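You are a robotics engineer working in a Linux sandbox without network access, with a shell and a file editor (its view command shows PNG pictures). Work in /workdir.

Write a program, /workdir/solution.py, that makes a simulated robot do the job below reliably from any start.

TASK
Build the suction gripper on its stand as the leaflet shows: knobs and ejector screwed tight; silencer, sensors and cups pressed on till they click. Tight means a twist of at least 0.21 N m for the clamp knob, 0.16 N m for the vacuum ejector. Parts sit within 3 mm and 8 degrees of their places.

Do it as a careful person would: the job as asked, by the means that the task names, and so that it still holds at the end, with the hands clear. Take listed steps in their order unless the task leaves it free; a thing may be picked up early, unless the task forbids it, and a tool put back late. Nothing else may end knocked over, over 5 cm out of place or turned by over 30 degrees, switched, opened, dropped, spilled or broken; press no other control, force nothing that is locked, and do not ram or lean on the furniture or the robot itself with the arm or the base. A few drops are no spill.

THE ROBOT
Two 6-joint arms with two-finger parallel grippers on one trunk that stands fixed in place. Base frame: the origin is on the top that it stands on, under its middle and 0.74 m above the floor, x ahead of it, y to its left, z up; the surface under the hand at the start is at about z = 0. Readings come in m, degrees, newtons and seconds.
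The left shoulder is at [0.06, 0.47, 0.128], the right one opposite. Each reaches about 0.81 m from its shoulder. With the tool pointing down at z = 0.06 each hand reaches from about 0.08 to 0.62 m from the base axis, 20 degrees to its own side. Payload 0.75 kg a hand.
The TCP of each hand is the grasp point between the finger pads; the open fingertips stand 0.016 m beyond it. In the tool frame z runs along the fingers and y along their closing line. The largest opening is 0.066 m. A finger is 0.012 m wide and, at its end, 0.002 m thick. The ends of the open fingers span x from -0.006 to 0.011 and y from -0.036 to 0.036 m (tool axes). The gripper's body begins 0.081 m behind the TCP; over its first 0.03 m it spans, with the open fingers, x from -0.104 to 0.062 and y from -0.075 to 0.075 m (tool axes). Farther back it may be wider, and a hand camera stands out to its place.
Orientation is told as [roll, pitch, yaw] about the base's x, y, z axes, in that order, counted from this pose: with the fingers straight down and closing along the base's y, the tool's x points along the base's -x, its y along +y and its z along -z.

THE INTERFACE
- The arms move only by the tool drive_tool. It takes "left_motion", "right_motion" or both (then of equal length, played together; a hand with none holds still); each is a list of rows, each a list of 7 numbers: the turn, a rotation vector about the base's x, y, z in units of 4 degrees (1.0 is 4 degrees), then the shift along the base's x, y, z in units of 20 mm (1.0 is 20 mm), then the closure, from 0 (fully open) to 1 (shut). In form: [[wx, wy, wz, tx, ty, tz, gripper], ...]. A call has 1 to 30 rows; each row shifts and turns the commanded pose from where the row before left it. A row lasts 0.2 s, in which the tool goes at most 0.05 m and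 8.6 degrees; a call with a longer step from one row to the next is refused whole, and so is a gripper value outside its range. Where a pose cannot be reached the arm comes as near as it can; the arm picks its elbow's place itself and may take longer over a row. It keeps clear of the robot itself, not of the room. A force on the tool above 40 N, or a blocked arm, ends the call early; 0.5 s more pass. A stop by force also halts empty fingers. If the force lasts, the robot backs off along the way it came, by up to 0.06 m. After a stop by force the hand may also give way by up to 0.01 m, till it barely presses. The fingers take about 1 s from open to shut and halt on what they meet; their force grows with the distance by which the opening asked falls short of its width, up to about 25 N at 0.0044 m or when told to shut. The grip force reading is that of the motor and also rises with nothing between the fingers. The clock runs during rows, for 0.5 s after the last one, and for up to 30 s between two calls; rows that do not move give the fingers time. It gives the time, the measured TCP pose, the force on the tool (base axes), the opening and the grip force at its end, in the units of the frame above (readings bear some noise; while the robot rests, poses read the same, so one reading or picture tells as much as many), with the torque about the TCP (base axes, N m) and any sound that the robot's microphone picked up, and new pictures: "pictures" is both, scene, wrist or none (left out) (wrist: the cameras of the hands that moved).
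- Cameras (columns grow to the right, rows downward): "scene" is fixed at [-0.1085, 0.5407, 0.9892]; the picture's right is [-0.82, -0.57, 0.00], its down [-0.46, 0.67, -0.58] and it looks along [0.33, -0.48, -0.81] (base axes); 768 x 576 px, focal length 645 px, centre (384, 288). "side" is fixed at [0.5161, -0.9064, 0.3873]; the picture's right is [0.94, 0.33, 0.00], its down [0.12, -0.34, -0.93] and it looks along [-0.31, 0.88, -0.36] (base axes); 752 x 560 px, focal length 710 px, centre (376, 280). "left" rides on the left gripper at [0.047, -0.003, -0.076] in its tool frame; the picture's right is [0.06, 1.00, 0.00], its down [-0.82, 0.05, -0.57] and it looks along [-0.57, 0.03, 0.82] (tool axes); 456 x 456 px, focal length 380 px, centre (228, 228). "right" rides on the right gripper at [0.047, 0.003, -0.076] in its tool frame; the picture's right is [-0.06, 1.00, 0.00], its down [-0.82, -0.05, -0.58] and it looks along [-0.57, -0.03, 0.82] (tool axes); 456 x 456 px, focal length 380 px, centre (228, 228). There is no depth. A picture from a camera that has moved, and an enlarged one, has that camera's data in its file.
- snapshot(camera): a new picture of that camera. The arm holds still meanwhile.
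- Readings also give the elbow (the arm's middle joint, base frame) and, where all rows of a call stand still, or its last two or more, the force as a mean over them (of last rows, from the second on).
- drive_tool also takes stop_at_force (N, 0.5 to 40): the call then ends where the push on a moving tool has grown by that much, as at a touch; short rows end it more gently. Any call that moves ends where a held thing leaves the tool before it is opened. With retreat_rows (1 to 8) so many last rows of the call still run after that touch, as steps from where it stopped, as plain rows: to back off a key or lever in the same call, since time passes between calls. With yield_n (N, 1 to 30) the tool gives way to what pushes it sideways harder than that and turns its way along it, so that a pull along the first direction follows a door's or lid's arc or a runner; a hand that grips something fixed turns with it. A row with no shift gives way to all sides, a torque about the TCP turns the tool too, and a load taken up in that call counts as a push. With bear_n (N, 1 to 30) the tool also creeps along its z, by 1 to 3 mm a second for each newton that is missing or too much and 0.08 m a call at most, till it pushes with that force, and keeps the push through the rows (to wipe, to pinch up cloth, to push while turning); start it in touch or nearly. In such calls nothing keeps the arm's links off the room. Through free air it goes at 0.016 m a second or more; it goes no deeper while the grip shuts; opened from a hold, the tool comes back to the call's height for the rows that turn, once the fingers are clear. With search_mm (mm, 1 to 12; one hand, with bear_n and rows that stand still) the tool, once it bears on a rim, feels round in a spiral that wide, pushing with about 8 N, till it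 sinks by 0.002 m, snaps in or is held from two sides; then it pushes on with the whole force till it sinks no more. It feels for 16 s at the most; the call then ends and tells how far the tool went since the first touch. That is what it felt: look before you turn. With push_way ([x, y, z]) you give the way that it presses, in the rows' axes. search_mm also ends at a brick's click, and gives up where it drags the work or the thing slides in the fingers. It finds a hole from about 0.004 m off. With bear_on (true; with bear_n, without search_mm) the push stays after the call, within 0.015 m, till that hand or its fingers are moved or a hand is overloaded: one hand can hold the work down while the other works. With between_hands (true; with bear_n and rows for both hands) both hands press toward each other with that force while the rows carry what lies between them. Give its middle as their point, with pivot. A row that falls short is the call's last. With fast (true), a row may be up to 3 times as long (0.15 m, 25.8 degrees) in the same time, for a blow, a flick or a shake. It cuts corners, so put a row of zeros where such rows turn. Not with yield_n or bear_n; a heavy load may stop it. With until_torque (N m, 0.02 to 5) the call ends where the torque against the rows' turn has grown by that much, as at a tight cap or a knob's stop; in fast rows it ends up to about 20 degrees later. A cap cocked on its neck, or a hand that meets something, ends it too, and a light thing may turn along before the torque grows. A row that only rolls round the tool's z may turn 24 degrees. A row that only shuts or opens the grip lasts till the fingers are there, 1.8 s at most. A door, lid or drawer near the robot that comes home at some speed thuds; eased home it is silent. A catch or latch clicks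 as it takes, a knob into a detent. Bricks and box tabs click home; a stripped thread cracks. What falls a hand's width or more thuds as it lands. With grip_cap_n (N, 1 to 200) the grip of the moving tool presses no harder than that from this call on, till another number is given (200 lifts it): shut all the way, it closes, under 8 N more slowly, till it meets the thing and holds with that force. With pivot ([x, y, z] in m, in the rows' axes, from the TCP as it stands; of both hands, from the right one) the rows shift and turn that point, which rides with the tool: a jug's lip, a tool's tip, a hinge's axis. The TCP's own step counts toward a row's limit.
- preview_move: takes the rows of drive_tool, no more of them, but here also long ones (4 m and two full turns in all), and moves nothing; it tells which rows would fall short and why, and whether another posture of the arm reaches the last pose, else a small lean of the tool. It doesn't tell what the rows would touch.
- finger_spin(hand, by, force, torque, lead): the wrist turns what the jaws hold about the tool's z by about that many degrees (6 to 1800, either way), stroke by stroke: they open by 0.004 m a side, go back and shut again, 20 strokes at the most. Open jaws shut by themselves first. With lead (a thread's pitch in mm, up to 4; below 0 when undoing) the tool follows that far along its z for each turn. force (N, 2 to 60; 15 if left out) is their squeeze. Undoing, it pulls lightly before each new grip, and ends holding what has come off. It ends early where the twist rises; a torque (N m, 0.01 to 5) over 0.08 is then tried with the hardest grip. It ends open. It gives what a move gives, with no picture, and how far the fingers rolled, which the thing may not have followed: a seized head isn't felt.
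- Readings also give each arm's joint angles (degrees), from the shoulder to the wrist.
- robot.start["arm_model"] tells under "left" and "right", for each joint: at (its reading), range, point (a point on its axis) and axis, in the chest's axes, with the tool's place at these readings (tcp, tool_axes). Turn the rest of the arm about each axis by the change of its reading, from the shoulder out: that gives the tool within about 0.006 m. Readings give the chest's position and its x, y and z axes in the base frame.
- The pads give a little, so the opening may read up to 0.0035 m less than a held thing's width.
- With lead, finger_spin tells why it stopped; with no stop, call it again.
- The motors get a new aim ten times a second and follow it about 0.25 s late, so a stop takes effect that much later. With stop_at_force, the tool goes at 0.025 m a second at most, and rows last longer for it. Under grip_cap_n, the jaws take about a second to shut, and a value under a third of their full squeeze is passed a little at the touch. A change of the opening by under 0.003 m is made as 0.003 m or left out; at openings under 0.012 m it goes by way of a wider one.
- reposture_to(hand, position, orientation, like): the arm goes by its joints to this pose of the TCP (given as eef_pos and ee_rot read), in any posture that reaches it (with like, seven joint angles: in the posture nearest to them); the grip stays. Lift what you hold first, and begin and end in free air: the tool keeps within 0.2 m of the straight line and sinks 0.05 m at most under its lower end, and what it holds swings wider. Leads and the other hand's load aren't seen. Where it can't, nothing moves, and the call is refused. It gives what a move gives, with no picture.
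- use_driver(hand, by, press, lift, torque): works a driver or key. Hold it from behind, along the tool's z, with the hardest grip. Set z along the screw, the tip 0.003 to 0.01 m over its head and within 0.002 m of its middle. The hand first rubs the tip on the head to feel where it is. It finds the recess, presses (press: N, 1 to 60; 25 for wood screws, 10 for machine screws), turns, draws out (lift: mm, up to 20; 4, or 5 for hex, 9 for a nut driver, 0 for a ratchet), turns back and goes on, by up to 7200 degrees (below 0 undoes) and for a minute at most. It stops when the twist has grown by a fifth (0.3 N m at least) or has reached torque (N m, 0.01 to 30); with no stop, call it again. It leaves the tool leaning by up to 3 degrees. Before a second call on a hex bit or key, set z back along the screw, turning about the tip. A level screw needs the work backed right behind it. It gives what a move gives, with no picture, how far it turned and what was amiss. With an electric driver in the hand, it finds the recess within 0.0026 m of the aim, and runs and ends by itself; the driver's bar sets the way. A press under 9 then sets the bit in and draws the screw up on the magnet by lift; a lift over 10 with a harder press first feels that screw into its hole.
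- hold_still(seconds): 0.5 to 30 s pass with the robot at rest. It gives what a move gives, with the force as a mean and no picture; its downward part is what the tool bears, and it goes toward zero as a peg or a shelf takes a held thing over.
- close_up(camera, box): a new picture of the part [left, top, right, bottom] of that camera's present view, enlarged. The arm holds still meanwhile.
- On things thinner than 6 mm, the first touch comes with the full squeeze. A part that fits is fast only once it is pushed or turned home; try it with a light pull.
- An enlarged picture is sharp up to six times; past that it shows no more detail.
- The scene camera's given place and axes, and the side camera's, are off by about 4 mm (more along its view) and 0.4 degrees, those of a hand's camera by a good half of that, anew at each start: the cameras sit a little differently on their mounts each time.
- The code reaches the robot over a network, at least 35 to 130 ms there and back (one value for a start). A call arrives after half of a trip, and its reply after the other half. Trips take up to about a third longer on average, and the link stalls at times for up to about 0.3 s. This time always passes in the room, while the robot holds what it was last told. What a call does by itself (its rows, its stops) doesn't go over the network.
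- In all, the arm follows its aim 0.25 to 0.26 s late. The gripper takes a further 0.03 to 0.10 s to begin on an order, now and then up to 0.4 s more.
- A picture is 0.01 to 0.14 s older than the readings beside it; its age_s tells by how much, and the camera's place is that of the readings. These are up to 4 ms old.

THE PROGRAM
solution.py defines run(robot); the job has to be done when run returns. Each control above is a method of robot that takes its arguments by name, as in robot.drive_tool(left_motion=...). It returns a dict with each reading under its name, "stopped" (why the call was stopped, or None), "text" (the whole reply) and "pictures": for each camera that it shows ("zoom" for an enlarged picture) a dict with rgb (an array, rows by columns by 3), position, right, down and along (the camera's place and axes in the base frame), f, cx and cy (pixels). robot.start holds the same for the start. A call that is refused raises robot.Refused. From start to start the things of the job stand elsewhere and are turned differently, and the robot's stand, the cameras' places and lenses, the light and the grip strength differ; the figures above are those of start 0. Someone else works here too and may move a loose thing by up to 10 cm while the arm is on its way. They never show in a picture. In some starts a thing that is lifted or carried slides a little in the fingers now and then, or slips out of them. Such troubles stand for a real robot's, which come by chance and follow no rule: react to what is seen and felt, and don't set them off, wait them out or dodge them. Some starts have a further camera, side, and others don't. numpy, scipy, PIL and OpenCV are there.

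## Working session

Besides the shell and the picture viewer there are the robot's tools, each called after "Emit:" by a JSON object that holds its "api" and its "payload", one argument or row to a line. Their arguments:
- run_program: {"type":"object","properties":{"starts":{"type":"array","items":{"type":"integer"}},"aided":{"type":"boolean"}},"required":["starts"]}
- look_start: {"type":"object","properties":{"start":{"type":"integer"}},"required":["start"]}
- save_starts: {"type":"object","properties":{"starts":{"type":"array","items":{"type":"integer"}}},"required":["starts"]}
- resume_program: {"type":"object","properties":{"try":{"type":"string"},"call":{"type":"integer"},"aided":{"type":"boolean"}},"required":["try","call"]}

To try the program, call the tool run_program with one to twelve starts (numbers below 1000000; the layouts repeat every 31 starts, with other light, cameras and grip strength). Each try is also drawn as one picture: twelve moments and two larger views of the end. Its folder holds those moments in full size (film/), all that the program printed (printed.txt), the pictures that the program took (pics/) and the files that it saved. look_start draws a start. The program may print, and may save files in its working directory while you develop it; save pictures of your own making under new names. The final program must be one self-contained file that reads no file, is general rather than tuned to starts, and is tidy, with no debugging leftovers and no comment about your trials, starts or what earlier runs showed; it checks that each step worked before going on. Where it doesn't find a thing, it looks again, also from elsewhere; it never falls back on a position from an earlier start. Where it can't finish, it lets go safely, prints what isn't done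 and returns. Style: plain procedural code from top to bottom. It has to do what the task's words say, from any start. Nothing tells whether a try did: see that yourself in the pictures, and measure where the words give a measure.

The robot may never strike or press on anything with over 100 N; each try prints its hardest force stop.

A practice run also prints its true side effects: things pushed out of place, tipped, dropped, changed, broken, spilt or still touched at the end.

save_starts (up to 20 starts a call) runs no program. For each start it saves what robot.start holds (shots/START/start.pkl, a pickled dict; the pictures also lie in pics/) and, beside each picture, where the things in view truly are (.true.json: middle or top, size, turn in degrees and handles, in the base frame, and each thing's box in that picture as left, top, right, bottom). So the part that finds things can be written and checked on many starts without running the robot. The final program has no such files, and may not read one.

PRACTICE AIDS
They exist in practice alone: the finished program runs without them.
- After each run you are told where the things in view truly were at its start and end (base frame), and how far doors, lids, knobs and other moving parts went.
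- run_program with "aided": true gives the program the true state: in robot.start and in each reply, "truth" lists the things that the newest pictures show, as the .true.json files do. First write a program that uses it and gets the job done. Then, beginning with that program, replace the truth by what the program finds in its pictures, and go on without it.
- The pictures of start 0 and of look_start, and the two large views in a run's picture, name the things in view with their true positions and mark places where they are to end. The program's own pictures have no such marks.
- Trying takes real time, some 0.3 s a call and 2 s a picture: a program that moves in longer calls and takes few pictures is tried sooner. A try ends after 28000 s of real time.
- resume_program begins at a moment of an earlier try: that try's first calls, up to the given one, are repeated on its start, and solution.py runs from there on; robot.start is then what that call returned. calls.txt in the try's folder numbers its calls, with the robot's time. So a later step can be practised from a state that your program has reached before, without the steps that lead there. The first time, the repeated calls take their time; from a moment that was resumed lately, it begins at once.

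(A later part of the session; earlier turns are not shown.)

```bash
cd /workdir; cat src/m_seat.py src/n_main.py
```

```text
# ---------------------------------------------------------------- putting parts on their seats

PITCH = {"knob": 1.15 * MM, "ejector": 1.35 * MM}
TIGHT = {"knob": 0.21, "ejector": 0.16}
# To what height over its place a held part is lowered, and below what height it is past the rim (mm).
SINK = {"spine": (0, 5), "cross arm": (1, 20), "knob": (5, 10.5), "ejector": (4, 8.5), "silencer": (0, 4.5),
        "sensor": (0, 6.5), "spring": (1.5, 23), "cup": (0, 4.5)}


def spin_on(seat, T):
    """How far a pose is turned about a seat's axis."""
    local = inv(seat) @ T
    return np.arctan2(local[1, 0] - local[0, 1], local[0, 0] + local[1, 1])


def carrier_of(step):
    """The shape and the pose of what a step's part goes on."""
    carrier = STEPS[step][1]
    if carrier is None:
        return STAND, S["stand"]
    return KINDS[S["built"][carrier]["kind"]]["model"], S["built"][carrier]["T"]


def sight_carrier(views, step):
    """Measure what a step's part goes on. Gives the seat's pose."""
    (model, T), seat = carrier_of(step), seat_pose(step)
    things = [thing for thing in in_the_way(views, model, T) if thing[1] is not T]
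    prior = belief(seat[:3, 3], (1.5, 1.5, 0.5), (0.3, 0.3, 1.0))
    starts = [T] + [guess for _, guess in slide(views[0], model, T, 10, things)]
    rough = max((fit(views[:1], model, start, prior, things, mean=T) for start in starts), key=lambda f: f[1])[0]
    found, agree, count, _ = fit(views, model, rough, prior, things, (5, 3, 2, 1.5, 1.5), T)
    note('seat', agree, count, ((found @ inv(T) @ seat)[:3, 3] - seat[:3, 3]) * 1000, rotvec(found @ inv(T)) / DEG)
    if agree < 0.45 or count < 25:
        return seat
    if agree > 0.6 and STEPS[step][1] is not None:
        S["built"][STEPS[step][1]]["T"] = pose((*found[:2, 3], T[2, 3]), rot_z(spin_on(pose(), found)))
    return found @ inv(T) @ seat


def sight_seat(view, side, step):
    """Measure the held part and its seat in the same pictures. Gives the seat's pose."""
    part, seat = S["held"][side], seat_pose(step)
    K = KINDS[part["kind"]]
    views = [view]
    if not K["spins"]:
        views.append(zoom(view, np.vstack([apply(part["T"], K["skin"]), apply(seat, K["skin"] * [1, 1, 0.4])])))
    feel(views, side)
    return sight_carrier(views, step)


def aligned(kind, seat, T):
    """The pose on a seat that is nearest to a part's pose."""
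    spin = spin_on(seat, T)
    return seat @ pose(R=rot_z(np.round(spin / np.pi) * np.pi if KINDS[kind]["spins"] else spin))


def over_seat(side, seat, height):
    """The tool's pose that holds its part so high over a seat."""
    part = S["held"][side]
    return shifted(aligned(part["kind"], seat, part["T"]), height * seat[:3, 2]) @ inv(part["in_hand"])


def off_seat(part, seat):
    """How far a part is beside and above a seat."""
    x, y, z = apply(inv(seat), part["T"][:3, 3])
    return np.hypot(x, y), z


def bring_over(side, step):
    """Carry the held part to over its seat. Gives the seat's pose."""
    part = S["held"][side]
    kind, entry = part["kind"], KINDS[part["kind"]]["entry"]
    put = put_as_held(side, turned(kind, seat_pose(step)), entry + 0.025)
    if not put:
        raise RuntimeError("the %s does not lie right in the hand" % kind)
    S["trying"] = side, put[1] @ inv(part["in_hand"])
    view = view_from(side, shifted(S["trying"][1], (entry + 0.025) * EZ))
    if len(seen_edges(view, *carrier_of(step), [placed_shape(part)])[0]) < 45:
        aside = shifted(S["at"][side], 0.02 * unit(S["at"][side][:3, 0] * [1, 1, 0]))
        q = reach(side, aside, 0)
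        if q is not None and arm_gap(room(), side, q, opening(side)) > 0.004:
            sight_seat(view_after(side, line(side, S["at"][side], aside)), side, step)
            view = view_after(side, line(side, S["at"][side], over_seat(side, seat_pose(step), entry + 0.025)))
    seat = sight_seat(view, side, step)
    straight(side, over_seat(side, seat, entry + 0.012), 0.006)
    return seat


def line_up(side, seat):
    """Sink the held part to just over a seat in short steps, correcting its place on the way.
    False if something holds the hand up before that."""
    part = S["held"][side]
    entry = KINDS[part["kind"]]["entry"]
    for height in (0.004, 0.0028, 0.002, 0.0015):
        straight(side, over_seat(side, seat, min(entry + height, off_seat(part, seat)[1])), 0.003)
        beside, above = off_seat(part, seat)
        note('at', height * 1000, apply(inv(seat), part["T"][:3, 3]) * 1000, tilt_of(inv(seat) @ part["T"]) / DEG, bearing(side))
        if above < entry + 0.0005 or beside < 0.6 * MM and above < entry + 0.004:
            break
    return above < entry + 0.005


def rise_from(side, seat, asked):
    """Lift the held part clear of a seat, on which it may be pressing since a lower height was asked for."""
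    part = S["held"][side]
    clear = max(KINDS[part["kind"]]["entry"] + 0.007, off_seat(part, seat)[1] + 0.005)
    for _ in range(4):
        follow(side, way_up(side, clear - asked))
        asked = off_seat(part, seat)[1]
        if asked > clear - 0.003:
            return


def lower(side, seat):
    """Lower the held part along its seat's axis in short steps, till it is down or something bears it.
    Gives the last height asked for."""
    part = S["held"][side]
    entry, (last, caught) = KINDS[part["kind"]]["entry"], np.array(SINK[part["kind"]]) * MM
    second = entry - 0.0065
    for height in (entry - 0.003, *np.linspace(second, last, 2 + int((second - last) / 0.008))):
        beside, above = off_seat(part, seat)
        if above > height:
            down = shifted(S["at"][side], (height - above) * seat[:3, 2])
            straight(side, down if beside < 0.7 * MM else over_seat(side, seat, height), 0.003)
            note('lower', height * 1000, apply(inv(seat), part["T"][:3, 3]) * 1000, np.array(S["reply"][side + "_force"]))
            above = off_seat(part, seat)[1]
            if above > max(caught, height + 0.004) or above > height + 0.0012 and bearing(side) > 9:
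                break
    return height


def slip_on(side, step):
    """Get the held part onto its seat. Where it catches on the rim, it is lifted and tried a little to one side.
    Gives the seat's pose."""
    part = S["held"][side]
    kind, entry, caught = part["kind"], KINDS[part["kind"]]["entry"], SINK[part["kind"]][1] * MM
    if S["built"].pop(step, None):
        part["seated"] = False
        follow(side, way_up(side, entry + 0.012 - off_seat(part, seat_pose(step))[1]))
    seat, held_up = bring_over(side, step), 0
    for attempt in range(8):
        seat = sight_seat(view_after(side, line(side, S["at"][side], over_seat(side, seat, entry + 0.006), 0.003)), side, step)
        if tilt_of(part["T"]) > 5 * DEG:
            seat = bring_over(side, step)
            continue
        aim = shifted(seat, 0.4 * MM * np.sqrt(attempt) * rot_z(2.4 * attempt)[0])
        if not line_up(side, aim):
            rise_from(side, seat, entry)
            held_up += 1
            if held_up == 2:
                break
            continue
        asked = lower(side, aim)
        if caught < off_seat(part, seat)[1] < entry + 0.003 and not KINDS[kind]["spins"]:
            wobble(side, part["in_hand"][:3, 3])
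            note('wobbled', apply(inv(seat), part["T"][:3, 3]) * 1000)
            if off_seat(part, seat)[1] < caught + 0.001:
                asked = lower(side, seat)
        if off_seat(part, seat)[1] > caught and attempt % 4 == 3 and kind not in (*PRESSED, "spring"):
            feel_round(side, -seat[:3, 2])
        if off_seat(part, seat)[1] < caught:
            seat = sight_seat(snap(side), side, step)
            beside, above = off_seat(part, seat)
            note('seen', attempt, beside * 1000, above * 1000, tilt_of(inv(seat) @ part["T"]) / DEG)
            if above < caught and beside < 0.005 and tilt_of(part["T"]) < 12 * DEG:
                part["seated"], S["built"][step] = True, part
                return seat
        rise_from(side, seat, asked)
    raise RuntimeError("the %s does not go on its seat" % kind)


def screw(side, seat):
    """Turn the held part down its thread, stroke by stroke; the last turn is a slow one. True once it is tight."""
    part = S["held"][side]
    kind, height, snug = part["kind"], off_seat(part, seat)[1], False
    for _ in range(13):
        if not snug:
            by, snug = roll(side, 162 * DEG - S["q"][side][5], until_torque=0.12)
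            snug = snug or twist(side) > 0.17
            height = max(height - PITCH[kind] * by / (2 * np.pi), 0)
            note('roll', by / DEG, height * 1000, apply(inv(seat), part["T"][:3, 3]) * 1000, opening(side) * 1000, twist(side))
        grip(side, KINDS[kind]["width"] + 0.014)
        roll(side, -60 * DEG * ((S["q"][side][5] + 162 * DEG) // (60 * DEG)))
        note('back', apply(inv(seat), part["T"][:3, 3]) * 1000)
        settle(side, over_seat(side, seat, height), 1.2 * MM, tries=3)
        grip(side, 0)
        if snug:
            by, stopped = roll(side, 30 * DEG, 1.5 * DEG, until_torque=1.4 * TIGHT[kind])
            note('tighten', by / DEG, stopped, opening(side) * 1000, twist(side))
            if stopped or twist(side) > TIGHT[kind] + 0.04:
                return True
            snug = twist(side) > 0.12
    return False


def put_on(side, step):
    """Put the held part on its seat, screw it tight if it has a thread, and let go. Gives the view after that."""
    part = S["held"][side]
    snaps, seat = S["snaps"], seat_pose(step)
    on_thread = part["seated"] and part["kind"] in SCREWED and off_seat(part, seat)[1] < SINK[part["kind"]][1] * MM
    seat = sight_seat(snap(side), side, step) if on_thread else slip_on(side, step)
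    part["fast"] = screw(side, seat) if part["kind"] in SCREWED else S["snaps"] > snaps
    return let_go(side, release_width(side))


# ---------------------------------------------------------------- checking and pressing home

def measure(view, step):
    """Fit a built-in part to a view. True if it is seen on its seat, False if it is missing, None if it is hidden."""
    part = S["built"][step]
    kind, K = part["kind"], KINDS[part["kind"]]
    seat = aligned(kind, seat_pose(step), part["T"])
    others = in_the_way([view], K["model"], seat, [part])
    survey_maps(view)
    whole = dict(view, bench=view["free"] > 0)
    if showing(whole, kind, seat, others)[0] < 0.25:
        return None
    reach_of = np.vstack([apply(shifted(seat, rise * EZ), K["skin"]) for rise in (0, K["entry"] / 2)])
    views = [view] if K["spins"] else [view, zoom(view, reach_of, 20)]
    prior = belief(seat[:3, 3], (1.5, 1.5, 6), 1.5 if K["spins"] else 4)
    fits = []
    for spin in range(0, 60, 10) if kind == "knob" else (0,):
        mean = seat @ pose(R=rot_z(spin * DEG))
        fits += [(fit(views[:1], K["model"], shifted(mean, rise * EZ), prior, others, mean=mean), rise, mean)
                 for rise in np.arange(0, K["entry"] + 0.002, 0.004)[:3 if kind == "knob" else None]]
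    (T, *_), _, mean = max(fits, key=lambda f: f[0][1] - 4 * f[1])
    T, agree = fit(views, K["model"], T, prior, others, (5, 3, 2, 1.5, 1.5), mean)[:2]
    colour = showing(whole, kind, T, others)[1]
    note('measure', kind, agree, colour, apply(inv(seat), T[:3, 3]) * 1000, rotvec(inv(seat) @ T) / DEG)
    if agree < (0.3 if colour > 0.5 and K["colour"] not in PLAIN else 0.5) or colour < 0.15 and agree < 0.65:
        return False
    part["T"] = T if not K["spins"] or seat[:3, 0] @ seat_pose(step)[:3, 0] > 0 else T @ pose(R=rot_z(np.pi))
    return True


def is_there(step, view):
    """Whether a built-in part is on its seat, by the given view or by others from round about."""
    part, side = S["built"][step], S["busy"]
    verdicts = [measure(view, step) if view else None]
    for side, quarter in [(s, k) for s in (side, other_side(side)) for k in (0, 2, 1, 3)]:
        if verdicts[-1] or verdicts.count(False) >= 3 or part["fast"] and view:
            break
        view = look(side, middle(part), (0.17, 0.21), (90 * quarter + np.array([0, 20, -20])) * DEG, (0.3, 0, 0.55))
        verdicts.append(view and measure(view, step))
    return bool(verdicts[-1]) or part["fast"] or False not in verdicts


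def sits(step):
    part, seat = S["built"][step], seat_pose(step)
    beside, above = off_seat(part, seat)
    return above < (0.007 if part["kind"] == "spring" else 0.0025) and beside < 0.0035 and tilt_of(part["T"]) < 6 * DEG


def top_of(part):
    return apply(part["T"], KINDS[part["kind"]]["skin"][:, 2].max() * EZ)


def press_pose(part, width):
    """The handiest way to set the fingertips on a part's top: the hand, its pose and the point of it that touches."""
    space, top, options = room(part), top_of(part), []
    for side in SIDES:
        for lean, across in ((0, 3.8), (12, 9), (-12, -1.4), (25, 9), (-25, -1.4), (38, 9), (-38, -1.4)):
            tip = np.array([across * MM, 0, 0.016])
            for yaw in ALL_ROUND:
                T = tool_pose((0, 0, 0), yaw, lean * DEG)
                T[:3, 3] = top - T[:3, :3] @ tip
                found = hand_cost(space, side, T, [width], top[2] - 0.01, HOVER)
                if found:
                    swing_by = np.linalg.norm(rotvec(T @ inv(S["at"][side]))) if side == S["busy"] else 3
                    options.append((found[0] + abs(lean) / 8 + 0.25 * swing_by, side, T, tip))
    if not options:
        raise RuntimeError("no hand can press on the %s" % part["kind"])
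    return min(options, key=lambda o: o[0])[1:]


def press_home(step):
    """Press a part down with the fingertips till it clicks. Gives the view after that."""
    part, snaps = S["built"][step], S["snaps"]
    width = 0.016 if part["kind"] == "cup" else 0.003
    side, T, tip = press_pose(part, width)
    S["trying"] = side, T.copy()
    view = view_from(side, backed(T, 0.05))
    if measure(view, step) is False:
        return view
    T[:3, 3] = top_of(part) - T[:3, :3] @ tip
    grip(side, width)
    straight(side, shifted(T, 0.012 * EZ))
    settle(side, shifted(T, 0.004 * EZ), 0.9 * MM, tip, 3)
    straight(side, shifted(T, -0.001 * EZ), 0.003)
    note('touch', side, 180 - round(tilt_of(T) / DEG), miss(side, T, tip) * 1000, np.array(S["reply"][side + "_force"]))
    press(side, tip, -EZ, range(12, 50, 4))
    part["fast"] = S["snaps"] > snaps
    if not part["fast"]:
        S["failed"].append((*S["trying"], 4))
    follow(side, way_up(side, 0.015))
    set_opening(side, OPEN)
    return view_after(side, line(side, S["at"][side], backed(T, 0.055)))


def take_again(step):
    """Take hold of a part that is on its seat. Gives the hand."""
    part = S["built"][step]
    plan = best_way(room(), part["kind"], part["T"], finishes(step))
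    if not plan:
        raise RuntimeError("no hand can take the %s again" % part["kind"])
    side, in_hand = plan["side"], plan["in_hand"]
    before = levelled(part["kind"], part["T"])
    S["trying"] = side, before @ inv(in_hand)
    measure(view_from(side, backed(before @ inv(in_hand), 0.05)), step)
    period = np.pi if KINDS[part["kind"]]["spins"] else np.pi / 3 if part["kind"] == "knob" else 1e-3
    part["T"] = part["T"] @ pose(R=rot_z(np.round(spin_on(part["T"], before) / period) * period))
    grip(side, plan["width"])
    if not close_on(side, part, in_hand, plan["width"]):
        raise RuntimeError("the %s could not be taken again" % part["kind"])
    return side


# ---------------------------------------------------------------- the job

def hunt(kind):
    """Look round until a loose part of a kind is known: first where it was lost, then everywhere, ever closer."""
    for far in (0.3, 0.3, 0.24):
        search(SIDES, lambda: loose(kind), far)
        if loose(kind):
            return
        S["unseen"] = S["open_cells"].copy()
    raise RuntimeError("no %s is to be found" % kind)


def find_hole():
    for part in loose("silencer"):
        if "hole" not in part:
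            look_for_hole(part)


def carry_out(plan):
    """Take a plan's part, and set it down if the plan says so. True if it is now in the hand."""
    note('plan', plan["part"]["kind"], plan['side'], round(plan['hold'][0] / DEG), plan['hold'][2], round(plan['cost'], 2), 'spot' in plan and plan['spot'][:3, 3].round(3).tolist())
    if not pick_up(plan):
        S["failed"].append((*S["trying"], 1.5))
        return False
    if "spot" in plan:
        set_down(plan["side"], plan["spot"])
    return "spot" not in plan


def clear_site():
    """Move away the parts that lie where the gripper is to be built."""
    for _ in range(14):
        find_hole()
        plans = (plan_to_clear(part) for part in loose() if hemmed_in(part))
        plan = next((plan for plan in plans if plan), None)
        if not plan:
            return
        carry_out(plan)


def fetch(step):
    """Get a step's part into a hand that can build it in. Gives that hand."""
    kind, S["leeway"] = STEPS[step][0], 0.0
    for _ in range(12):
        if not loose(kind):
            hunt(kind)
        find_hole()
        plan = plan_for(step)
        if plan and carry_out(plan):
            return plan["side"]
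        if not plan and S["leeway"] > 2.5 * MM:
            for part in loose(kind):
                lose(part)
            raise RuntimeError("no hand can take the %s" % kind)
        S["leeway"] += 0 if plan else 1.5 * MM
    raise RuntimeError("the %s could not be picked up" % kind)


def put_aside(side):
    """Lay a held part on a free place of the table."""
    part = S["held"][side]
    kind, space = part["kind"], room(more=still_to_come())
    for tilts in (KINDS[kind]["rests"], [angle(part["in_hand"][:3, 2], -EZ)]):
        for spot in free_spots(part, [side])[:60:3]:
            for T in [T for tilt in tilts for T in lay_downs(kind, spot, tilt)]:
                if distance(space, apply(T, KINDS[kind]["skin"])) > 0.01 and put_as_held(side, alike(kind, T, part["in_hand"])):
                    return set_down(side, T)
    raise RuntimeError("there is no place to set the %s down" % kind)


def recover():
    """After a mishap: let go of a part that is on its seat, lay any other down, and get the hand clear."""
    side = S["busy"]
    part = S["held"][side]
    if part and part["seated"]:
        let_go(side, release_width(side))
    elif part:
        follow(side, way_up(side, 0.035))
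        put_aside(side)
    elif arm_gap(room(), side, S["q"][side] + S["offsets"][side], opening(side)) < 0.012:
        let_go(side, max(opening(side), 0.02))


def is_done(step):
    part = S["built"][step]
    if part["kind"] in PRESSED:
        return part["fast"]
    return sits(step) and (part["fast"] or part["kind"] not in SCREWED)


def work_on(step, mends):
    """Do the next thing that a step needs. Gives the view of its part after that."""
    if step == 0 and step not in S["built"]:
        clear_site()
    if step not in S["built"]:
        return put_on(fetch(step), step)
    if STEPS[step][0] in PRESSED and (mends % 3 or sits(step)):
        return press_home(step)
    return put_on(take_again(step), step)


def build(step):
    """Do one step of the leaflet and check it, mending what went wrong. True if it is done for sure."""
    kind, mends, troubled = STEPS[step][0], 0, False
    for _ in range(12):
        try:
            if troubled:
                recover()
                view, troubled = None, False
            else:
                mends += step in S["built"]
                view = work_on(step, mends)
            if step in S["built"] and not is_there(step, view):
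                note('GONE')
                lose(S["built"].pop(step))
                mends = 0
            elif step in S["built"] and (is_done(step) or mends >= (5 if kind in PRESSED else 2)):
                done, part, seat = is_done(step), S["built"][step], seat_pose(step)
                part["T"] = seat @ pose(R=rot_z(spin_on(seat, part["T"])))
                return done
        except RuntimeError as trouble:
            note('TROUBLE', trouble)
            S["failed"].append((*S["trying"], 4))
            troubled = True
        checkpoint()
    raise RuntimeError("the %s could not be built in" % kind)
```

```bash
cd /workdir; cat src/h_look.py src/i_find.py src/j_survey.py
```

```text
# ---------------------------------------------------------------- hand cameras and calibration

def camera_pose(picture):
    u, _, v = np.linalg.svd(np.c_[picture["right"], picture["down"], picture["along"]])
    return pose(picture["position"], u @ v)


def view_of(picture, T):
    tone, grain = tone_of(picture["rgb"])
    return {"T": T, "f": picture["f"], "c": np.array([picture["cx"], picture["cy"]]) - 0.5, "rgb": picture["rgb"],
            "tone": tone, "grain": grain, "free": np.ones(tone.shape[:2], np.uint8), "arms": dict(S["q"])}


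def hand_view(side, picture, masked=True):
    """A hand camera's picture with the camera's true pose; the fingers are blanked out."""
    q = read_angles(side, camera_pose(picture) @ inv(S["told_mount"][side]))
    tool = forward(side, q + S["offsets"][side])
    view = view_of(picture, tool @ S["mount"][side])
    view.update(side=side, q=q, tool=tool)
    for s in PAIR if masked else ():
        corners = project(view, apply(tool, finger_corners(opening(side), s)))[0]
        hull = cv2.convexHull(np.clip(corners, -20000, 20000).round().astype(np.int32))
        cv2.fillConvexPoly(view["free"], hull, 0)
        cv2.polylines(view["free"], [hull], True, 0, 3 + int(picture["f"] / 130))
    return view


def snap(side):
    return hand_view(side, call("snapshot", camera=side)["pictures"][side])


def zoom(view, points, margin=14):
    """An enlarged picture of some points, from where the hand stands."""
    px = project(view, points)[0]
    size = view["free"].shape[0]
    half = np.clip((px.max(0) - px.min(0)).max() / 2 + margin, 55, size / 2)
    u, v = np.clip((px.max(0) + px.min(0)) / 2, half, size - half)
    box = [int(u - half), int(v - half), int(u - half) + int(2 * half), int(v - half) + int(2 * half)]
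    return hand_view(view["side"], call("close_up", camera=view["side"], box=box)["pictures"]["zoom"])


def halved(view):
    """The same view at half size."""
    rgb = cv2.resize(view["rgb"], None, fx=0.5, fy=0.5, interpolation=cv2.INTER_AREA)
    tone, grain = tone_of(rgb)
    kept = {key: view[key] for key in ("T", "arms", "side", "q", "tool")}
    return dict(kept, f=view["f"] / 2, c=(view["c"] - 0.5) / 2, rgb=rgb, tone=tone, grain=grain,
                free=view["free"][::2, ::2].copy())


def find_fingers(side, picture):
    """Where the camera sits, by the outline of the open fingers."""
    view = view_of(picture, S["mount"][side])
    model = finger_edges(opening(side))
    guess = slide(view, model, pose(), 36)[0][1]
    T, agree, _, _ = fit([view], model, guess, belief([0, 0, 0.016], 4, 0.05), reaches=(6, 5, 4, 3, 2, 1.2, 1.2))
    if agree > 0.75:
        S["finger_marks"].append((side, apply(inv(view["T"]) @ T, [0.004, 0, 0.016])))


def calibrated(x):
    """The stand, the tray, the joint offsets and the camera mounts that a parameter vector stands for."""
    stand = pose((x[0], x[1], 0), rot_z(x[2]))
    out = {"stand": stand, "tray": stand @ pose((x[3], x[4], 0), rot_z(x[5])), "offsets": {}, "mount": {},
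           "base": {}}
    for side, p in zip(SIDES, (x[6:23], x[23:40])):
        told = S["told_mount"][side]
        out["offsets"][side] = p[:6]
        out["mount"][side] = pose(told[:3, 3] + p[6:9], turn(p[9:12]) @ told[:3, :3])
        out["base"][side] = pose(SHOULDER[side] + p[12:15], turn([p[15], p[16], 0]))
    return out


def sighting_misfit(state, sighting):
    side, q, name, seen, root = sighting
    camera = state["base"][side] @ arm_pose(q + state["offsets"][side]) @ state["mount"][side]
    error = inv(seen) @ inv(camera) @ state[name]
    return root @ np.r_[error[:3, 3], cv2.Rodrigues(error[:3, :3])[0][:, 0]]


def calibrate():
    """Solve for the joint offsets, the camera mounts and the fixtures' places from all sightings so far."""
    arm = np.r_[np.array([1.2, 0.4, 0.4, 3, 3, 3]) * DEG, [3 * MM] * 3, [0.25 * DEG] * 3, 4 * MM, 4 * MM, MM,
                [0.3 * DEG] * 2]
    doubt = np.r_[0.2, 0.2, 3 * DEG, 0.01, 0.01, 2 * DEG, arm, arm]
    usual = np.r_[0.3, 0, 0, 0.01, -0.3, np.zeros(35)]
    x = S["x"]
    for _ in range(3):
        states = [calibrated(x + 1e-6 * e) for e in np.vstack([np.zeros(40), np.eye(40)])]
        H, g = np.diag(doubt ** -2), (usual - x) / doubt ** 2
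        terms = [(s[0], lambda state, s=s: sighting_misfit(state, s)) for s in S["sightings"]]
        terms += [(side, lambda state, side=side, mark=mark:
                   (apply(state["mount"][side], mark) - [0.004, 0, 0.016]) / np.array([0.3, 0.3, 0.8]) / MM)
                  for side, mark in S["finger_marks"]]
        for side, misfit in terms:
            r, J = misfit(states[0]), np.zeros((40, 6))
            for k in [*range(6), *(range(6, 23) if side == "left" else range(23, 40))]:
                J[k, :len(r)] = (misfit(states[k + 1]) - r) / 1e-6
            weight = 1 / (1 + r @ r / 40) if len(S["sightings"]) > 4 else 1
            H += weight * J @ J.T
            g -= weight * J[:, :len(r)] @ r
        step = np.linalg.solve(H, g)
        x = x + step
        if abs(step).max() < 2e-4:
            break
    before = S["stand"]
    S.update(calibrated(x), x=x)
    for part in S["parts"]:
        part["T"] = S["stand"] @ inv(before) @ part["T"]
    update_hands()


def note_sighting(view, name, T, info):
    """Keep a fixture's pose as a camera saw it, with its weight in the fixture's own frame."""
    axes = np.kron(np.eye(2), T[:3, :3])
    arm = apply(inv(T), view["T"][:3, 3])
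    lever = np.eye(6)
    lever[:3, 3:] = np.cross(np.eye(3), arm)
    noise = lever @ np.diag(np.r_[[0.25 * MM] * 3, [0.06 * DEG] * 3] ** 2) @ lever.T
    root = np.linalg.cholesky(np.linalg.inv(6 * axes.T @ np.linalg.inv(info) @ axes + noise)).T
    S["sightings"].append((view["side"], view["q"], name, inv(view["T"]) @ T, root))


def search_fixture(view, model, T, radius, yaws, shifts):
    """A fixture's pose in a picture, from guesses that are turned and shifted in the given ways."""
    guesses = [shifted(T @ pose(R=rot_z(yaw * DEG)), shift) for yaw in yaws for shift in shifts]
    tries = [found for guess in guesses if len(seen_edges(view, model, guess)[0]) >= 130
             for found in slide(view, model, guess, radius, keep=2)]
    tries.sort(key=lambda t: -t[0])
    fits = [fit([view], model, guess, belief(guess[:3, 3], 20, 6), reaches=(6, 5, 4, 3, 2, 1.2, 1.2))
            for _, guess in tries[:4]]
    return max(fits, key=lambda f: f[1] * (f[2] > 110), default=(T, 0, 0, None))


def sightings_by(side):
    return sum(s[0] == side for s in S["sightings"])


def sight_fixtures(view):
    """Use a view for the calibration, if it shows the stand or the tray. The less is known, the wider the search."""
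    side, found = view["side"], False
    known = sightings_by(side)
    for name, model in (("stand", STAND), ("tray", TRAY))[:2 if known else 1]:
        depths = np.outer([0, -0.06, 0.06], S[name][:3, 3] - view["T"][:3, 3])
        searches = [(14, (0,), depths[:1]) if known >= 3 else (50 if known else 150, (-8, -4, 0, 4, 8), depths)]
        if not S["sightings"]:
            searches.append((44, (-5, 0, 5), [(0.04 * i, 0.04 * j, 0) for i in range(-3, 4) for j in range(-4, 5)]))
        for search_as in searches:
            T, agree, count, info = search_fixture(view, model, S[name], *search_as)
            if agree > 0.58 and count > 110:
                note_sighting(view, name, T, info)
                found = True
                break
    if found:
        calibrate()
        view["tool"] = forward(side, view["q"] + S["offsets"][side])
        view["T"] = view["tool"] @ S["mount"][side]
    return found


SWEET = unit(np.array([-0.33, 0, 1.0]))    # the line of sight just clear of the fingertips, in the tool's axes


def look_pose(side, point, distances, yaws, tilts, space):
    """The handiest tool pose that shows a point, or None."""
    here = S["q"][side] + S["offsets"][side]
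    options = []
    for rank, far in enumerate(distances):
        for order, tilt in enumerate(tilts):
            for yaw in yaws:
                T = tool_pose((0, 0, 0), yaw, tilt)
                T[:3, 3] = point - T[:3, :3] @ (S["mount"][side][:3, 3] + far * SWEET)
                q = reach(side, T)
                if q is not None:
                    options.append((rank + 0.7 * order + abs(q - here).max() + 0.3 * abs(q[5]), T, q))
    for _, T, q in sorted(options, key=lambda o: o[0]):
        if arm_gap(space, side, q, OPEN) > 0.015:
            return T
    return None


ALL_ROUND = np.arange(-180, 180, 20) * DEG


def view_after(side, path):
    return hand_view(side, follow(side, path, rest=1, pictures="wrist")["pictures"][side])


def view_from(side, T):
    if not S["held"][side]:
        open_up(side)
    return hand_view(side, travel(side, T, rest=1, pictures="wrist")["pictures"][side])


def look(side, point, distances=(0.17, 0.21, 0.26), yaws=ALL_ROUND, tilts=(0, 0.3, -0.3, 0.6)):
    """Go and take a picture of a point; None if the arm has no pose for that."""
    T = look_pose(side, np.asarray(point, float), distances, yaws, tilts, room())
    return None if T is None else view_from(side, T)


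def begin(robot):
    start = robot.start
    S.update(robot=robot, reply=start, parts=[], built={}, sightings=[], finger_marks=[], balance={}, lens={},
             busy="right", failed=[], trying=(None, None), snaps=0, leeway=0.0,
             q={side: read_angles(side, read_pose(start, side)) for side in SIDES},
             told_mount={side: inv(read_pose(start, side)) @ camera_pose(start["pictures"][side]) for side in SIDES},
             lead={side: np.zeros(6) for side in SIDES}, closure=dict.fromkeys(SIDES, 0.0), held=dict.fromkeys(SIDES),
             x=np.r_[0.3, 0, 0, 0.01, -0.3, np.zeros(35)], leaflet=pose((0.6, 0, 0)))
    S.update(calibrated(S["x"]), aim=dict(S["q"]))
    update_hands()
    for side in SIDES:
        find_fingers(side, start["pictures"][side])
    calibrate()


def level_search(view, model, centre, far):
    """The pose of a fixture that stands on the table within so far of a place, from a fixed camera."""
    tries, radius = [], far * view["f"] / np.linalg.norm(view["T"][:3, 3] - (*centre, 0))
    for yaw in range(-12, 13, 4):
        tries += slide(view, model, pose((*centre, 0), rot_z(yaw * DEG)), radius, keep=2)
    tries.sort(key=lambda t: -t[0])
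    fits = []
    for _, T in tries[:5]:
        p = on_level(view, project(view, T[:3, 3])[0], 0)[0]
        fits.append(fit([view], model, pose(p, T[:3, :3]), belief(p, (20, 20, 2), (0.3, 0.3, 6)),
                        reaches=(6, 5, 4, 3, 2, 1.2, 1.2))[:2])
    return fits


def find_fixtures():
    """Place the stand and the leaflet roughly, by the scene camera's pictures from the start and from now."""
    pictures = [reply["pictures"]["scene"] for reply in (S["robot"].start, call("snapshot", camera="scene"))]
    views = [view_of(picture, camera_pose(picture)) for picture in pictures]
    for model, centre, far in ((STAND, S["stand"][:2, 3], 0.16), (LEAFLET, S["stand"][:2, 3] + [0.2, 0], 0.24)):
        fits = [found for view in views for found in level_search(view, model, centre, far)]
        T, agree = max(fits, key=lambda f: f[1], default=(None, 0))
        if model is LEAFLET:
            S["leaflet"] = T if agree > 0.5 else shifted(S["stand"], [0.17, 0, 0])
        elif agree > 0.5:
            S["x"][:3] = T[0, 3], T[1, 3], rotvec(T)[2]
            S.update(calibrated(S["x"]))

# ---------------------------------------------------------------- finding the parts

TABLE_TONE = np.array([0.53, 0.51, 0.44], np.float32)
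PLAIN = ("white", "silver", "black")    # colours that other things have too
SURE = 0.55    # the merit from which on a part counts as found
BENCH_LOW, BENCH_HIGH = np.array([-0.12, -0.64]), np.array([0.66, 0.66])


def in_front(view, corners, near=0.01):
    """The corners of that piece of a convex body which lies in front of a camera."""
    depth = (corners - view["T"][:3, 3]) @ view["T"][:3, 2] - near
    ahead, behind = corners[depth > 0], corners[depth <= 0]
    share = depth[depth > 0, None] / (depth[depth > 0, None] - depth[depth <= 0])
    return np.vstack([ahead, (ahead[:, None] + share[..., None] * (behind - ahead[:, None])).reshape(-1, 3)])


def cover(view, things, colours=None, grow=0.0):
    """The pixels that some placed shapes fill, or their pieces of certain colours."""
    mask = np.zeros(view["free"].shape, np.uint8)
    for model, T in things:
        for corners, paint in zip(model["hulls"], model["colour"]):
            corners = in_front(view, apply(T, corners))
            if len(corners) and (colours is None or paint in colours):
                px, depth = project(view, corners)
                hull = cv2.convexHull(np.clip(px, -30000, 30000).round().astype(np.int32))
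                cv2.fillConvexPoly(mask, hull, 1)
                cv2.polylines(mask, [hull], True, 1, 1 + 2 * int(min(grow * view["f"] / depth.max(), 50)))
    return mask > 0


def arm_shapes(view):
    """Rough shapes of the arms, without the forearm and hand that carry the camera."""
    things = []
    for side, q in view["arms"].items():
        elbow, wrist = apply(S["base"][side], arm_points(q + S["offsets"][side]))
        links = [(SHOULDER[side], elbow, 55), (elbow, wrist, 50), (wrist, forward(side, q)[:3, 3], 110)]
        for a, b, radius in links[:1] if side == view.get("side") else links:
            R = turn(unit(np.cross(EZ, b - a)) * angle(EZ, b - a))
            things.append((shape(rod("robot", -30, np.linalg.norm(b - a) / MM + 30, radius)), pose(a, R)))
    return things


def survey_maps(view):
    """Add to a view where it shows the bench, how far that is, and which pixels have which part's colour."""
    if "paints" in view:
        return
    h, w = view["free"].shape
    v, u = np.mgrid[1.5:h:4, 1.5:w:4]
    ground = on_level(view, np.c_[u.ravel(), v.ravel()], 0.01)
    on_bench = ((ground[:, :2] > BENCH_LOW) & (ground[:, :2] < BENCH_HIGH)).all(1).reshape(u.shape)
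    view["far"] = cv2.resize(np.minimum(project(view, ground)[1], 2).reshape(u.shape).astype(np.float32), (w, h))
    view["bench"] = (cv2.resize(on_bench.astype(np.uint8), (w, h)) > 0) & (view["free"] > 0) & ~cover(
        view, furniture() + arm_shapes(view), grow=0.004)
    rgb = cv2.GaussianBlur(view["rgb"].astype(np.float32) / 255, (0, 0), 0.8)
    bare = (view["bench"] & ~cover(view, fixtures(), grow=0.02))[::4, ::4]
    camera = view.get("side", "scene")
    if bare.mean() > 0.2 and view["far"][::4, ::4][bare].mean() * w / view["f"] > 0.2:
        S["balance"][camera] = TABLE_TONE / np.median(rgb[::4, ::4][bare], axis=0)
    rgb *= S["balance"].get(camera, np.ones(3, np.float32))
    hue, sat, val = cv2.split(cv2.cvtColor(rgb, cv2.COLOR_RGB2HSV))
    cool = rgb[..., 2] / (rgb[..., 0] + 1e-3)
    view["paints"] = {
        "green": (hue > 110) & (hue < 175) & (sat > 0.35) & (val > 0.08),
        "blue": (hue > 195) & (hue < 230) & (sat > 0.42) & (val > 0.15),
        "red": ((hue < 14) | (hue > 345)) & (sat > 0.45) & (val > 0.12),
< truncated lines 309-318 >
...  """The shapes that may hide some of a placed shape."""
    things = fixtures() + [placed_shape(p) for p in S["parts"] if all(p is not b for b in but)]
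    centres = np.array([apply(place, other["middle"]) for other, place in things])
    room_for = np.array([other["radius"] for other, _ in things]) + model["radius"]
    near = np.zeros(len(things), bool)
    for view in views:
        eye, way = view["T"][:3, 3], apply(T, model["middle"]) - view["T"][:3, 3]
        along = np.clip((centres - eye) @ way / (way @ way), 0, 1)
        near |= np.linalg.norm(centres - eye - along[:, None] * way, axis=1) < room_for
    return [thing for thing, close in zip(things, near) if close]


def unhidden(view, P, others):
    """Which points a view shows, with some placed shapes in the way."""
    seen = in_sight(view, project(view, P)[0])
    for other, place in others:
        back = inv(place)
        seen[seen] = ~hidden(other, apply(back, view["T"][:3, 3]), apply(back, P[seen]))
    return seen


def showing(view, kind, T, others, colour=None):
    """What share of a part's coloured faces a view should show, and what share of that has their colour."""
    colour = colour or KINDS[kind]["colour"]
    every = KINDS[kind]["spots"][colour]
    P = apply(T, every[~hidden(KINDS[kind]["bulk"], apply(inv(T), view["T"][:3, 3]), every)] * [0.78, 0.78, 1])
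    px = project(view, P)[0]
    seen = unhidden(view, P, others)
    u, v = px[seen].round().astype(int).T
    seen[seen] = view["bench"][v, u]
    if not seen.any():
        return 0.0, 0.0
    u, v = px[seen].round().astype(int).T
    return seen.sum() / max(len(P), 0.3 * len(every) if kind == "sensor" or colour == "brass" else 16), view["paints"][colour][v, u].mean()


def standing_out(view, kind, T):
    """What share of the pixels just round a part has another colour."""
    body = [(KINDS[kind]["bulk"], T)]
    rim = cover(view, body, grow=0.007) & ~cover(view, body, grow=0.003) & (view["free"] > 0)
    return 1 - view["paints"][KINDS[kind]["colour"]][rim].mean() if rim.any() else 0.0


def lying_belief(kind, T, shift=5.0, lean=1.0):
    """How a part that lies on something may differ from a pose: it can shift and turn, but hardly rise."""
    return belief(apply(T, KINDS[kind]["model"]["middle"]), (shift, shift, 0.8 * lean), (lean, lean, 12))


def guesses(view, kind, blob):
    """Poses at which a part could give a patch of its colour."""
    K = KINDS[kind]
    v, u = np.nonzero(blob)
    px = u.mean(), v.mean()
    if K["spins"]:
        flat = on_level(view, np.c_[u, v][::3], 0.016)
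        way = np.linalg.svd(flat - flat.mean(0), full_matrices=False)[2][0]
        along = (flat - flat.mean(0)) @ way
        half = abs(K["skin"]).max()
        shifts = {round(s / 0.01) * 0.01 for s in (along.min() + half, along.max() - half)}
        return [resting(kind, flat.mean(0) + s * way, np.arctan2(way[1], way[0]) + K["spins"][0] + d * DEG, 0)
                for s in shifts for d in (-10, -5, 0, 5, 10)]
    out = []
    for tilt in K["rests"]:
        level = abs(np.sin(tilt)) < 0.1
        for yaw in np.arange(0, 60, 15 if kind == "knob" else 60) if level else np.arange(0, 360, 20):
            T = resting(kind, on_level(view, px, 0.02)[0], yaw * DEG, tilt)
            for _ in range(2):
                spot = apply(T, K["spots"][K["colour"]].mean(0))
                T = resting(kind, apply(T, K["model"]["middle"]) + on_level(view, px, spot[2])[0] - spot, yaw * DEG, tilt)
            out.append(T)
    return out


def judge(view, kind, T, others, lean=1.0):
    """Fit a part to a view. Gives a part, with a merit (0 to 1) for how well the picture bears it out."""
    model = KINDS[kind]["model"]
    T, agree, count, _ = fit([view], model, T, lying_belief(kind, T, lean=lean), others)
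    share, colour = showing(view, kind, T, others)
    plain = KINDS[kind]["colour"] in PLAIN
    colour = min(1.0, (3.5 if plain else 2) * colour)
    colour *= np.clip((standing_out(view, kind, T) - 0.3) / (0.3 if kind == "knob" else 0.6), 0, 1)
    if kind in ("ejector", "sensor", "knob"):
        shown, brass = showing(view, kind, T, others, "brass")
        colour *= 1 - 0.5 * np.clip(4 * shown - 1, 0, 1) * max(0.0, 1 - 3 * brass)
    merit = (1.3 * agree - 0.2 if plain else 0.3 + 0.7 * agree) * colour * min(1.0, 1.5 * share) * min(1.0, count / 24)
    return {"kind": kind, "T": T, "merit": merit, "evidence": (agree - 0.3) * count * colour,
            "grain": np.linalg.norm(T[:3, 3] - view["T"][:3, 3]) / view["f"] / max(share, 0.1),
            "seated": False, "fast": False}


def identify(view, kind, poses, but=(), tries=3):
    """The best fit from among some guesses."""
    model = KINDS[kind]["model"]
    others = in_the_way([view], model, poses[0], but)
    slid = []
    for guess in poses:
        radius = (0.011 if kind == "knob" else 0.006) * view["f"] / np.linalg.norm(guess[:3, 3] - view["T"][:3, 3])
        for score, T in slide(view, model, guess, radius):
            centre = apply(T, model["middle"])
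            level = on_level(view, project(view, centre)[0], apply(guess, model["middle"])[2])[0]
            slid.append((score, round(tilt_of(T), 1), shifted(T, level - centre)))
    slid.sort(key=lambda s: -s[0])
    firsts = {tilt: k for k, (_, tilt, _) in reversed(list(enumerate(slid)))}
    chosen = [T for k, (score, _, T) in enumerate(slid) if k < tries or (k in firsts.values() and score > 0.6 * slid[0][0])]
    return max((judge(view, kind, T, others) for T in chosen), key=lambda p: p["evidence"], default=None)


def identify_anew(view, part, tries=3):
    """The best fit round a known part's place, whichever way it may lie."""
    kind = part["kind"]
    blob = view["paints"][KINDS[kind]["colour"]] & view["bench"] & cover(view, [placed_shape(part)], grow=0.009)
    return identify(view, kind, [part["T"]] + (guesses(view, kind, blob) if blob.sum() > 30 else []), [part], tries)


def orient(view, part):
    """Settle which end of the silencer has the hole: by the end that faces the camera, else as it was seen before."""
    T, model = part["T"], KINDS["silencer"]["model"]
    eye = apply(inv(T), view["T"][:3, 3])
    end = 0.024 * EZ * (eye[2] > 0)
    inner, outer = (apply(T, CIRCLE * radius + end) for radius in (0.002, 0.0062))
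    plain = abs(unit(eye - end)[2]) > 0.58 and np.linalg.norm(eye) < 0.0009 * view["f"] and part["merit"] > SURE
    if plain and unhidden(view, outer, in_the_way([view], model, T, [part])).all():
        inner, outer = (view["tone"][(*project(view, P)[0].round().astype(int).T[::-1], 0)] for P in (inner, outer))
        dark = np.percentile(inner, 25) < 0.72 * np.median(outer)
        part["hole"] = T[:3, 2] * (-1 if dark == (eye[2] < 0) else 1)
    along = part.get("hole", np.zeros(3)) @ T[:3, 2]
    if along > 0.7:
        part["T"] = T @ pose(0.024 * EZ, rot_y(np.pi))
    elif along > -0.7:
        part.pop("hole", None)


def loose(kind=None):
    return [p for p in others_than() if not p["seated"] and kind in (None, p["kind"])]


def forget(part):
    S["parts"] = [p for p in S["parts"] if p is not part]


def lose(part):
    """Forget a part that is not where it was thought to be, and mark the bench round there for a new look."""
    forget(part)
    far = np.linalg.norm((CELLS - middle(part))[:, :2], axis=1)
    S["unseen"] = np.maximum(S["unseen"], S["open_cells"] * 6 * np.exp(-(far / 0.11) ** 2))


def overlap(a, b):
    hulls = KINDS[b["kind"]]["bulk"]["hulls"]
    inside = (0.5 * (hulls + hulls.mean(1, keepdims=True))).reshape(-1, 3)
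    return distance(solids([placed_shape(a)]), apply(b["T"], inside)) < -0.001


def review(view):
    """Improve the loose parts' poses by a closer view, and drop those that are no longer there."""
    for part in loose():
        kind, grain = part["kind"], np.linalg.norm(middle(part) - view["T"][:3, 3]) / view["f"]
        others = in_the_way([view], KINDS[kind]["model"], part["T"], [part])
        share, colour = showing(view, kind, part["T"], others)
        if share < 0.6 or grain > 0.0013 or grain / share > 0.8 * part["grain"] and colour > 0.4 and part["merit"] > 0.68:
            continue
        again = identify(view, kind, [part["T"]], [part])
        if not again or again["merit"] < 0.68:
            again = identify_anew(view, part)
        merit = again["merit"] if again else 0
        if merit > max(0.45, (0.8 if grain / share < part["grain"] else 1.1) * part["merit"]):
            part.update(again)
        elif part["merit"] < SURE and merit < 0.3:
            forget(part)
        elif merit < 0.1 or merit < 0.3 and grain / share < part["grain"]:
            lose(part)


def detect(view):
    """Bring the list of parts up to date with a view."""
    survey_maps(view)
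    review(view)
    for kind in ("cross arm", "cup", "ejector", "sensor", "spring", "spine", "silencer", "knob"):
        K = KINDS[kind]
        most = K["count"] + (K["colour"] not in PLAIN)    # a part that was moved is known twice for a while
        known = cover(view, [placed_shape(p) for p in S["parts"]], grow=0.003)
        known |= cover(view, fixtures(), (K["colour"], "steel", "white"), 0.003)
        mask = (view["paints"][K["colour"]] & view["bench"] & ~known & (view["far"] < 0.0014 * view["f"]))
        mask = cv2.morphologyEx(mask.astype(np.uint8), cv2.MORPH_CLOSE, np.ones((3, 3), np.uint8))
        for _ in range(K["count"] + 3):
            if sum(p["kind"] == kind and p["merit"] > SURE + 0.1 for p in S["parts"]) >= most:
                break
            thick = cv2.distanceTransform(mask, cv2.DIST_L2, 3) * view["far"] / view["f"]
            v, u = np.unravel_index(thick.argmax(), thick.shape)
            if thick[v, u] < 0.2 * K["width"]:
                break
            labels = cv2.connectedComponents(mask)[1]
            blob = np.zeros_like(mask)
            cv2.circle(blob, (int(u), int(v)), int(K["model"]["radius"] * 1.2 * view["f"] / view["far"][v, u]), 1, -1)
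            blob = (labels == labels[v, u]) & ((blob > 0) | bool(K["spins"]))
            part = identify(view, kind, guesses(view, kind, blob))
            mask[blob] = 0
            if part and part["merit"] > 0.4:
                rivals = [p for p in S["parts"] if overlap(p, part) or overlap(part, p)]
                if all(any(p is q for q in loose()) and p["merit"] < part["merit"] for p in rivals):
                    for rival in rivals:
                        forget(rival)
                    S["parts"].append(part)
                    mask[cover(view, [placed_shape(part)], grow=0.003)] = 0
    for part in loose("silencer"):
        orient(view, part)

# ---------------------------------------------------------------- looking round

CELLS = np.array([(x, y, 0.02) for x in np.arange(-0.07, 0.63, 0.025) for y in np.arange(-0.6, 0.63, 0.025)])


def cells_shown(view, usable):
    """Which cells of the bench a camera shows from near enough and steeply enough."""
    way = CELLS - view["T"][:3, 3]
    far = np.linalg.norm(way, axis=1)
    return in_sight(dict(free=usable), project(view, CELLS)[0], 24) & (far < 0.44) & (-way[:, 2] > 0.6 * far)


def take_in(view):
    """Use a hand camera's view for the calibration, the list of parts and the record of what has been seen."""
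    sight_fixtures(view)
    if sightings_by(view["side"]) >= 3:
        detect(view)
        shown = cells_shown(view, cv2.erode(view["bench"].astype(np.uint8), np.ones((25, 25), np.uint8)))
        shown[shown] = ~hidden(STAND, apply(inv(S["stand"]), view["T"][:3, 3]), apply(inv(S["stand"]), CELLS[shown]))
        S["unseen"][shown] = 0


def calibrate_arm(side):
    """Look at the stand from several sides until the arm's true pose is known."""
    out = 1 if side == "left" else -1
    for aside in (0.03, 0.15, -0.12):
        for turned, tilt, far in ((0, 0, 0.28), (60, -0.3, 0.24), (120, 0.2, 0.22), (40, 0.5, 0.2), (-20, 0.5, 0.2),
                                  (-70, 0.2, 0.22), (-110, -0.3, 0.24), (-40, -0.3, 0.2)):
            toward = np.arctan2(*(S["stand"][:3, 3] - SHOULDER[side])[1::-1])
            point = apply(S["stand"], [0, (0.03 if S["sightings"] else aside) * out, 0.02])
            view = look(side, point, (far, far + 0.04, far - 0.03), toward + (turned * out + np.array([0, 15, -15, 30, -30])) * DEG,
                        (tilt, tilt + 0.2, tilt - 0.2))
            if view:
                S["lens"][side] = {"f": view["f"], "c": view["c"], "free": cv2.erode(view["free"], np.ones((31, 31), np.uint8))}
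                find_fingers(side, dict(view, cx=view["c"][0] + 0.5, cy=view["c"][1] + 0.5))
                take_in(view)
        if sightings_by(side) >= 5:
            return
    if sightings_by(side) < 3:
        raise RuntimeError("the %s hand's camera does not find the stand" % side)


def vantage_points(side, far):
    """Tool poses that look down on the bench, each with its joint angles and the cells that it shows."""
    out = []
    for x in np.arange(0.02, 0.6, 0.11):
        for y in np.arange(-0.55, 0.6, 0.11):
            for yaw in np.arange(0, 360, 45) * DEG:
                for tilt in (-0.5, -0.2):
                    T = tool_pose((0, 0, 0), yaw, tilt)
                    camera = T @ S["mount"][side]
                    T[:3, 3] = np.array([x, y, 0]) - far * camera[:3, 2] - camera[:3, 3]
                    q = reach(side, T, 8 * DEG)
                    if q is not None:
                        lens = dict(S["lens"][side], T=T @ S["mount"][side])
                        out.append((side, T, q, cells_shown(lens, lens["free"])))
    return out


def search(sides, done, far=0.34):
    """Look over the cells not yet seen, the most telling view first, until done() or nothing is left."""
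    points = [point for side in sides for point in vantage_points(side, far)]
    while points and not done():
        gains = [S["unseen"] @ shown / (1 + abs(q - S["q"][side]).max() + 2 * (side != S["busy"]))
                 for side, _, q, shown in points]
        side, T, q, shown = points.pop(int(np.argmax(gains)))
        if max(gains) < 0.8:
            return
        if arm_gap(room(), side, q, OPEN) > 0.02:
            S["unseen"][shown] *= 0.25
            take_in(view_from(side, T))


def all_found():
    return all(sum(p["kind"] == kind and p["merit"] > SURE for p in S["parts"]) >= K["count"]
               for kind, K in KINDS.items())


def first_look():
    """Find the fixtures, calibrate both arms on the stand and list the parts."""
    for side in SIDES:
        park(side)
    find_fixtures()
    space = solids(furniture())
    S["open_cells"] = np.array([distance(space, cell[None]) > 0.008 for cell in CELLS], float)
    for side, half in (("right", CELLS[:, 1] < 0), ("left", CELLS[:, 1] >= 0)):
        S["unseen"] = S["open_cells"] * half
        calibrate_arm(side)
        search([side], all_found)
    S["unseen"] = S["open_cells"].copy()
    search(SIDES, all_found, 0.28)
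```

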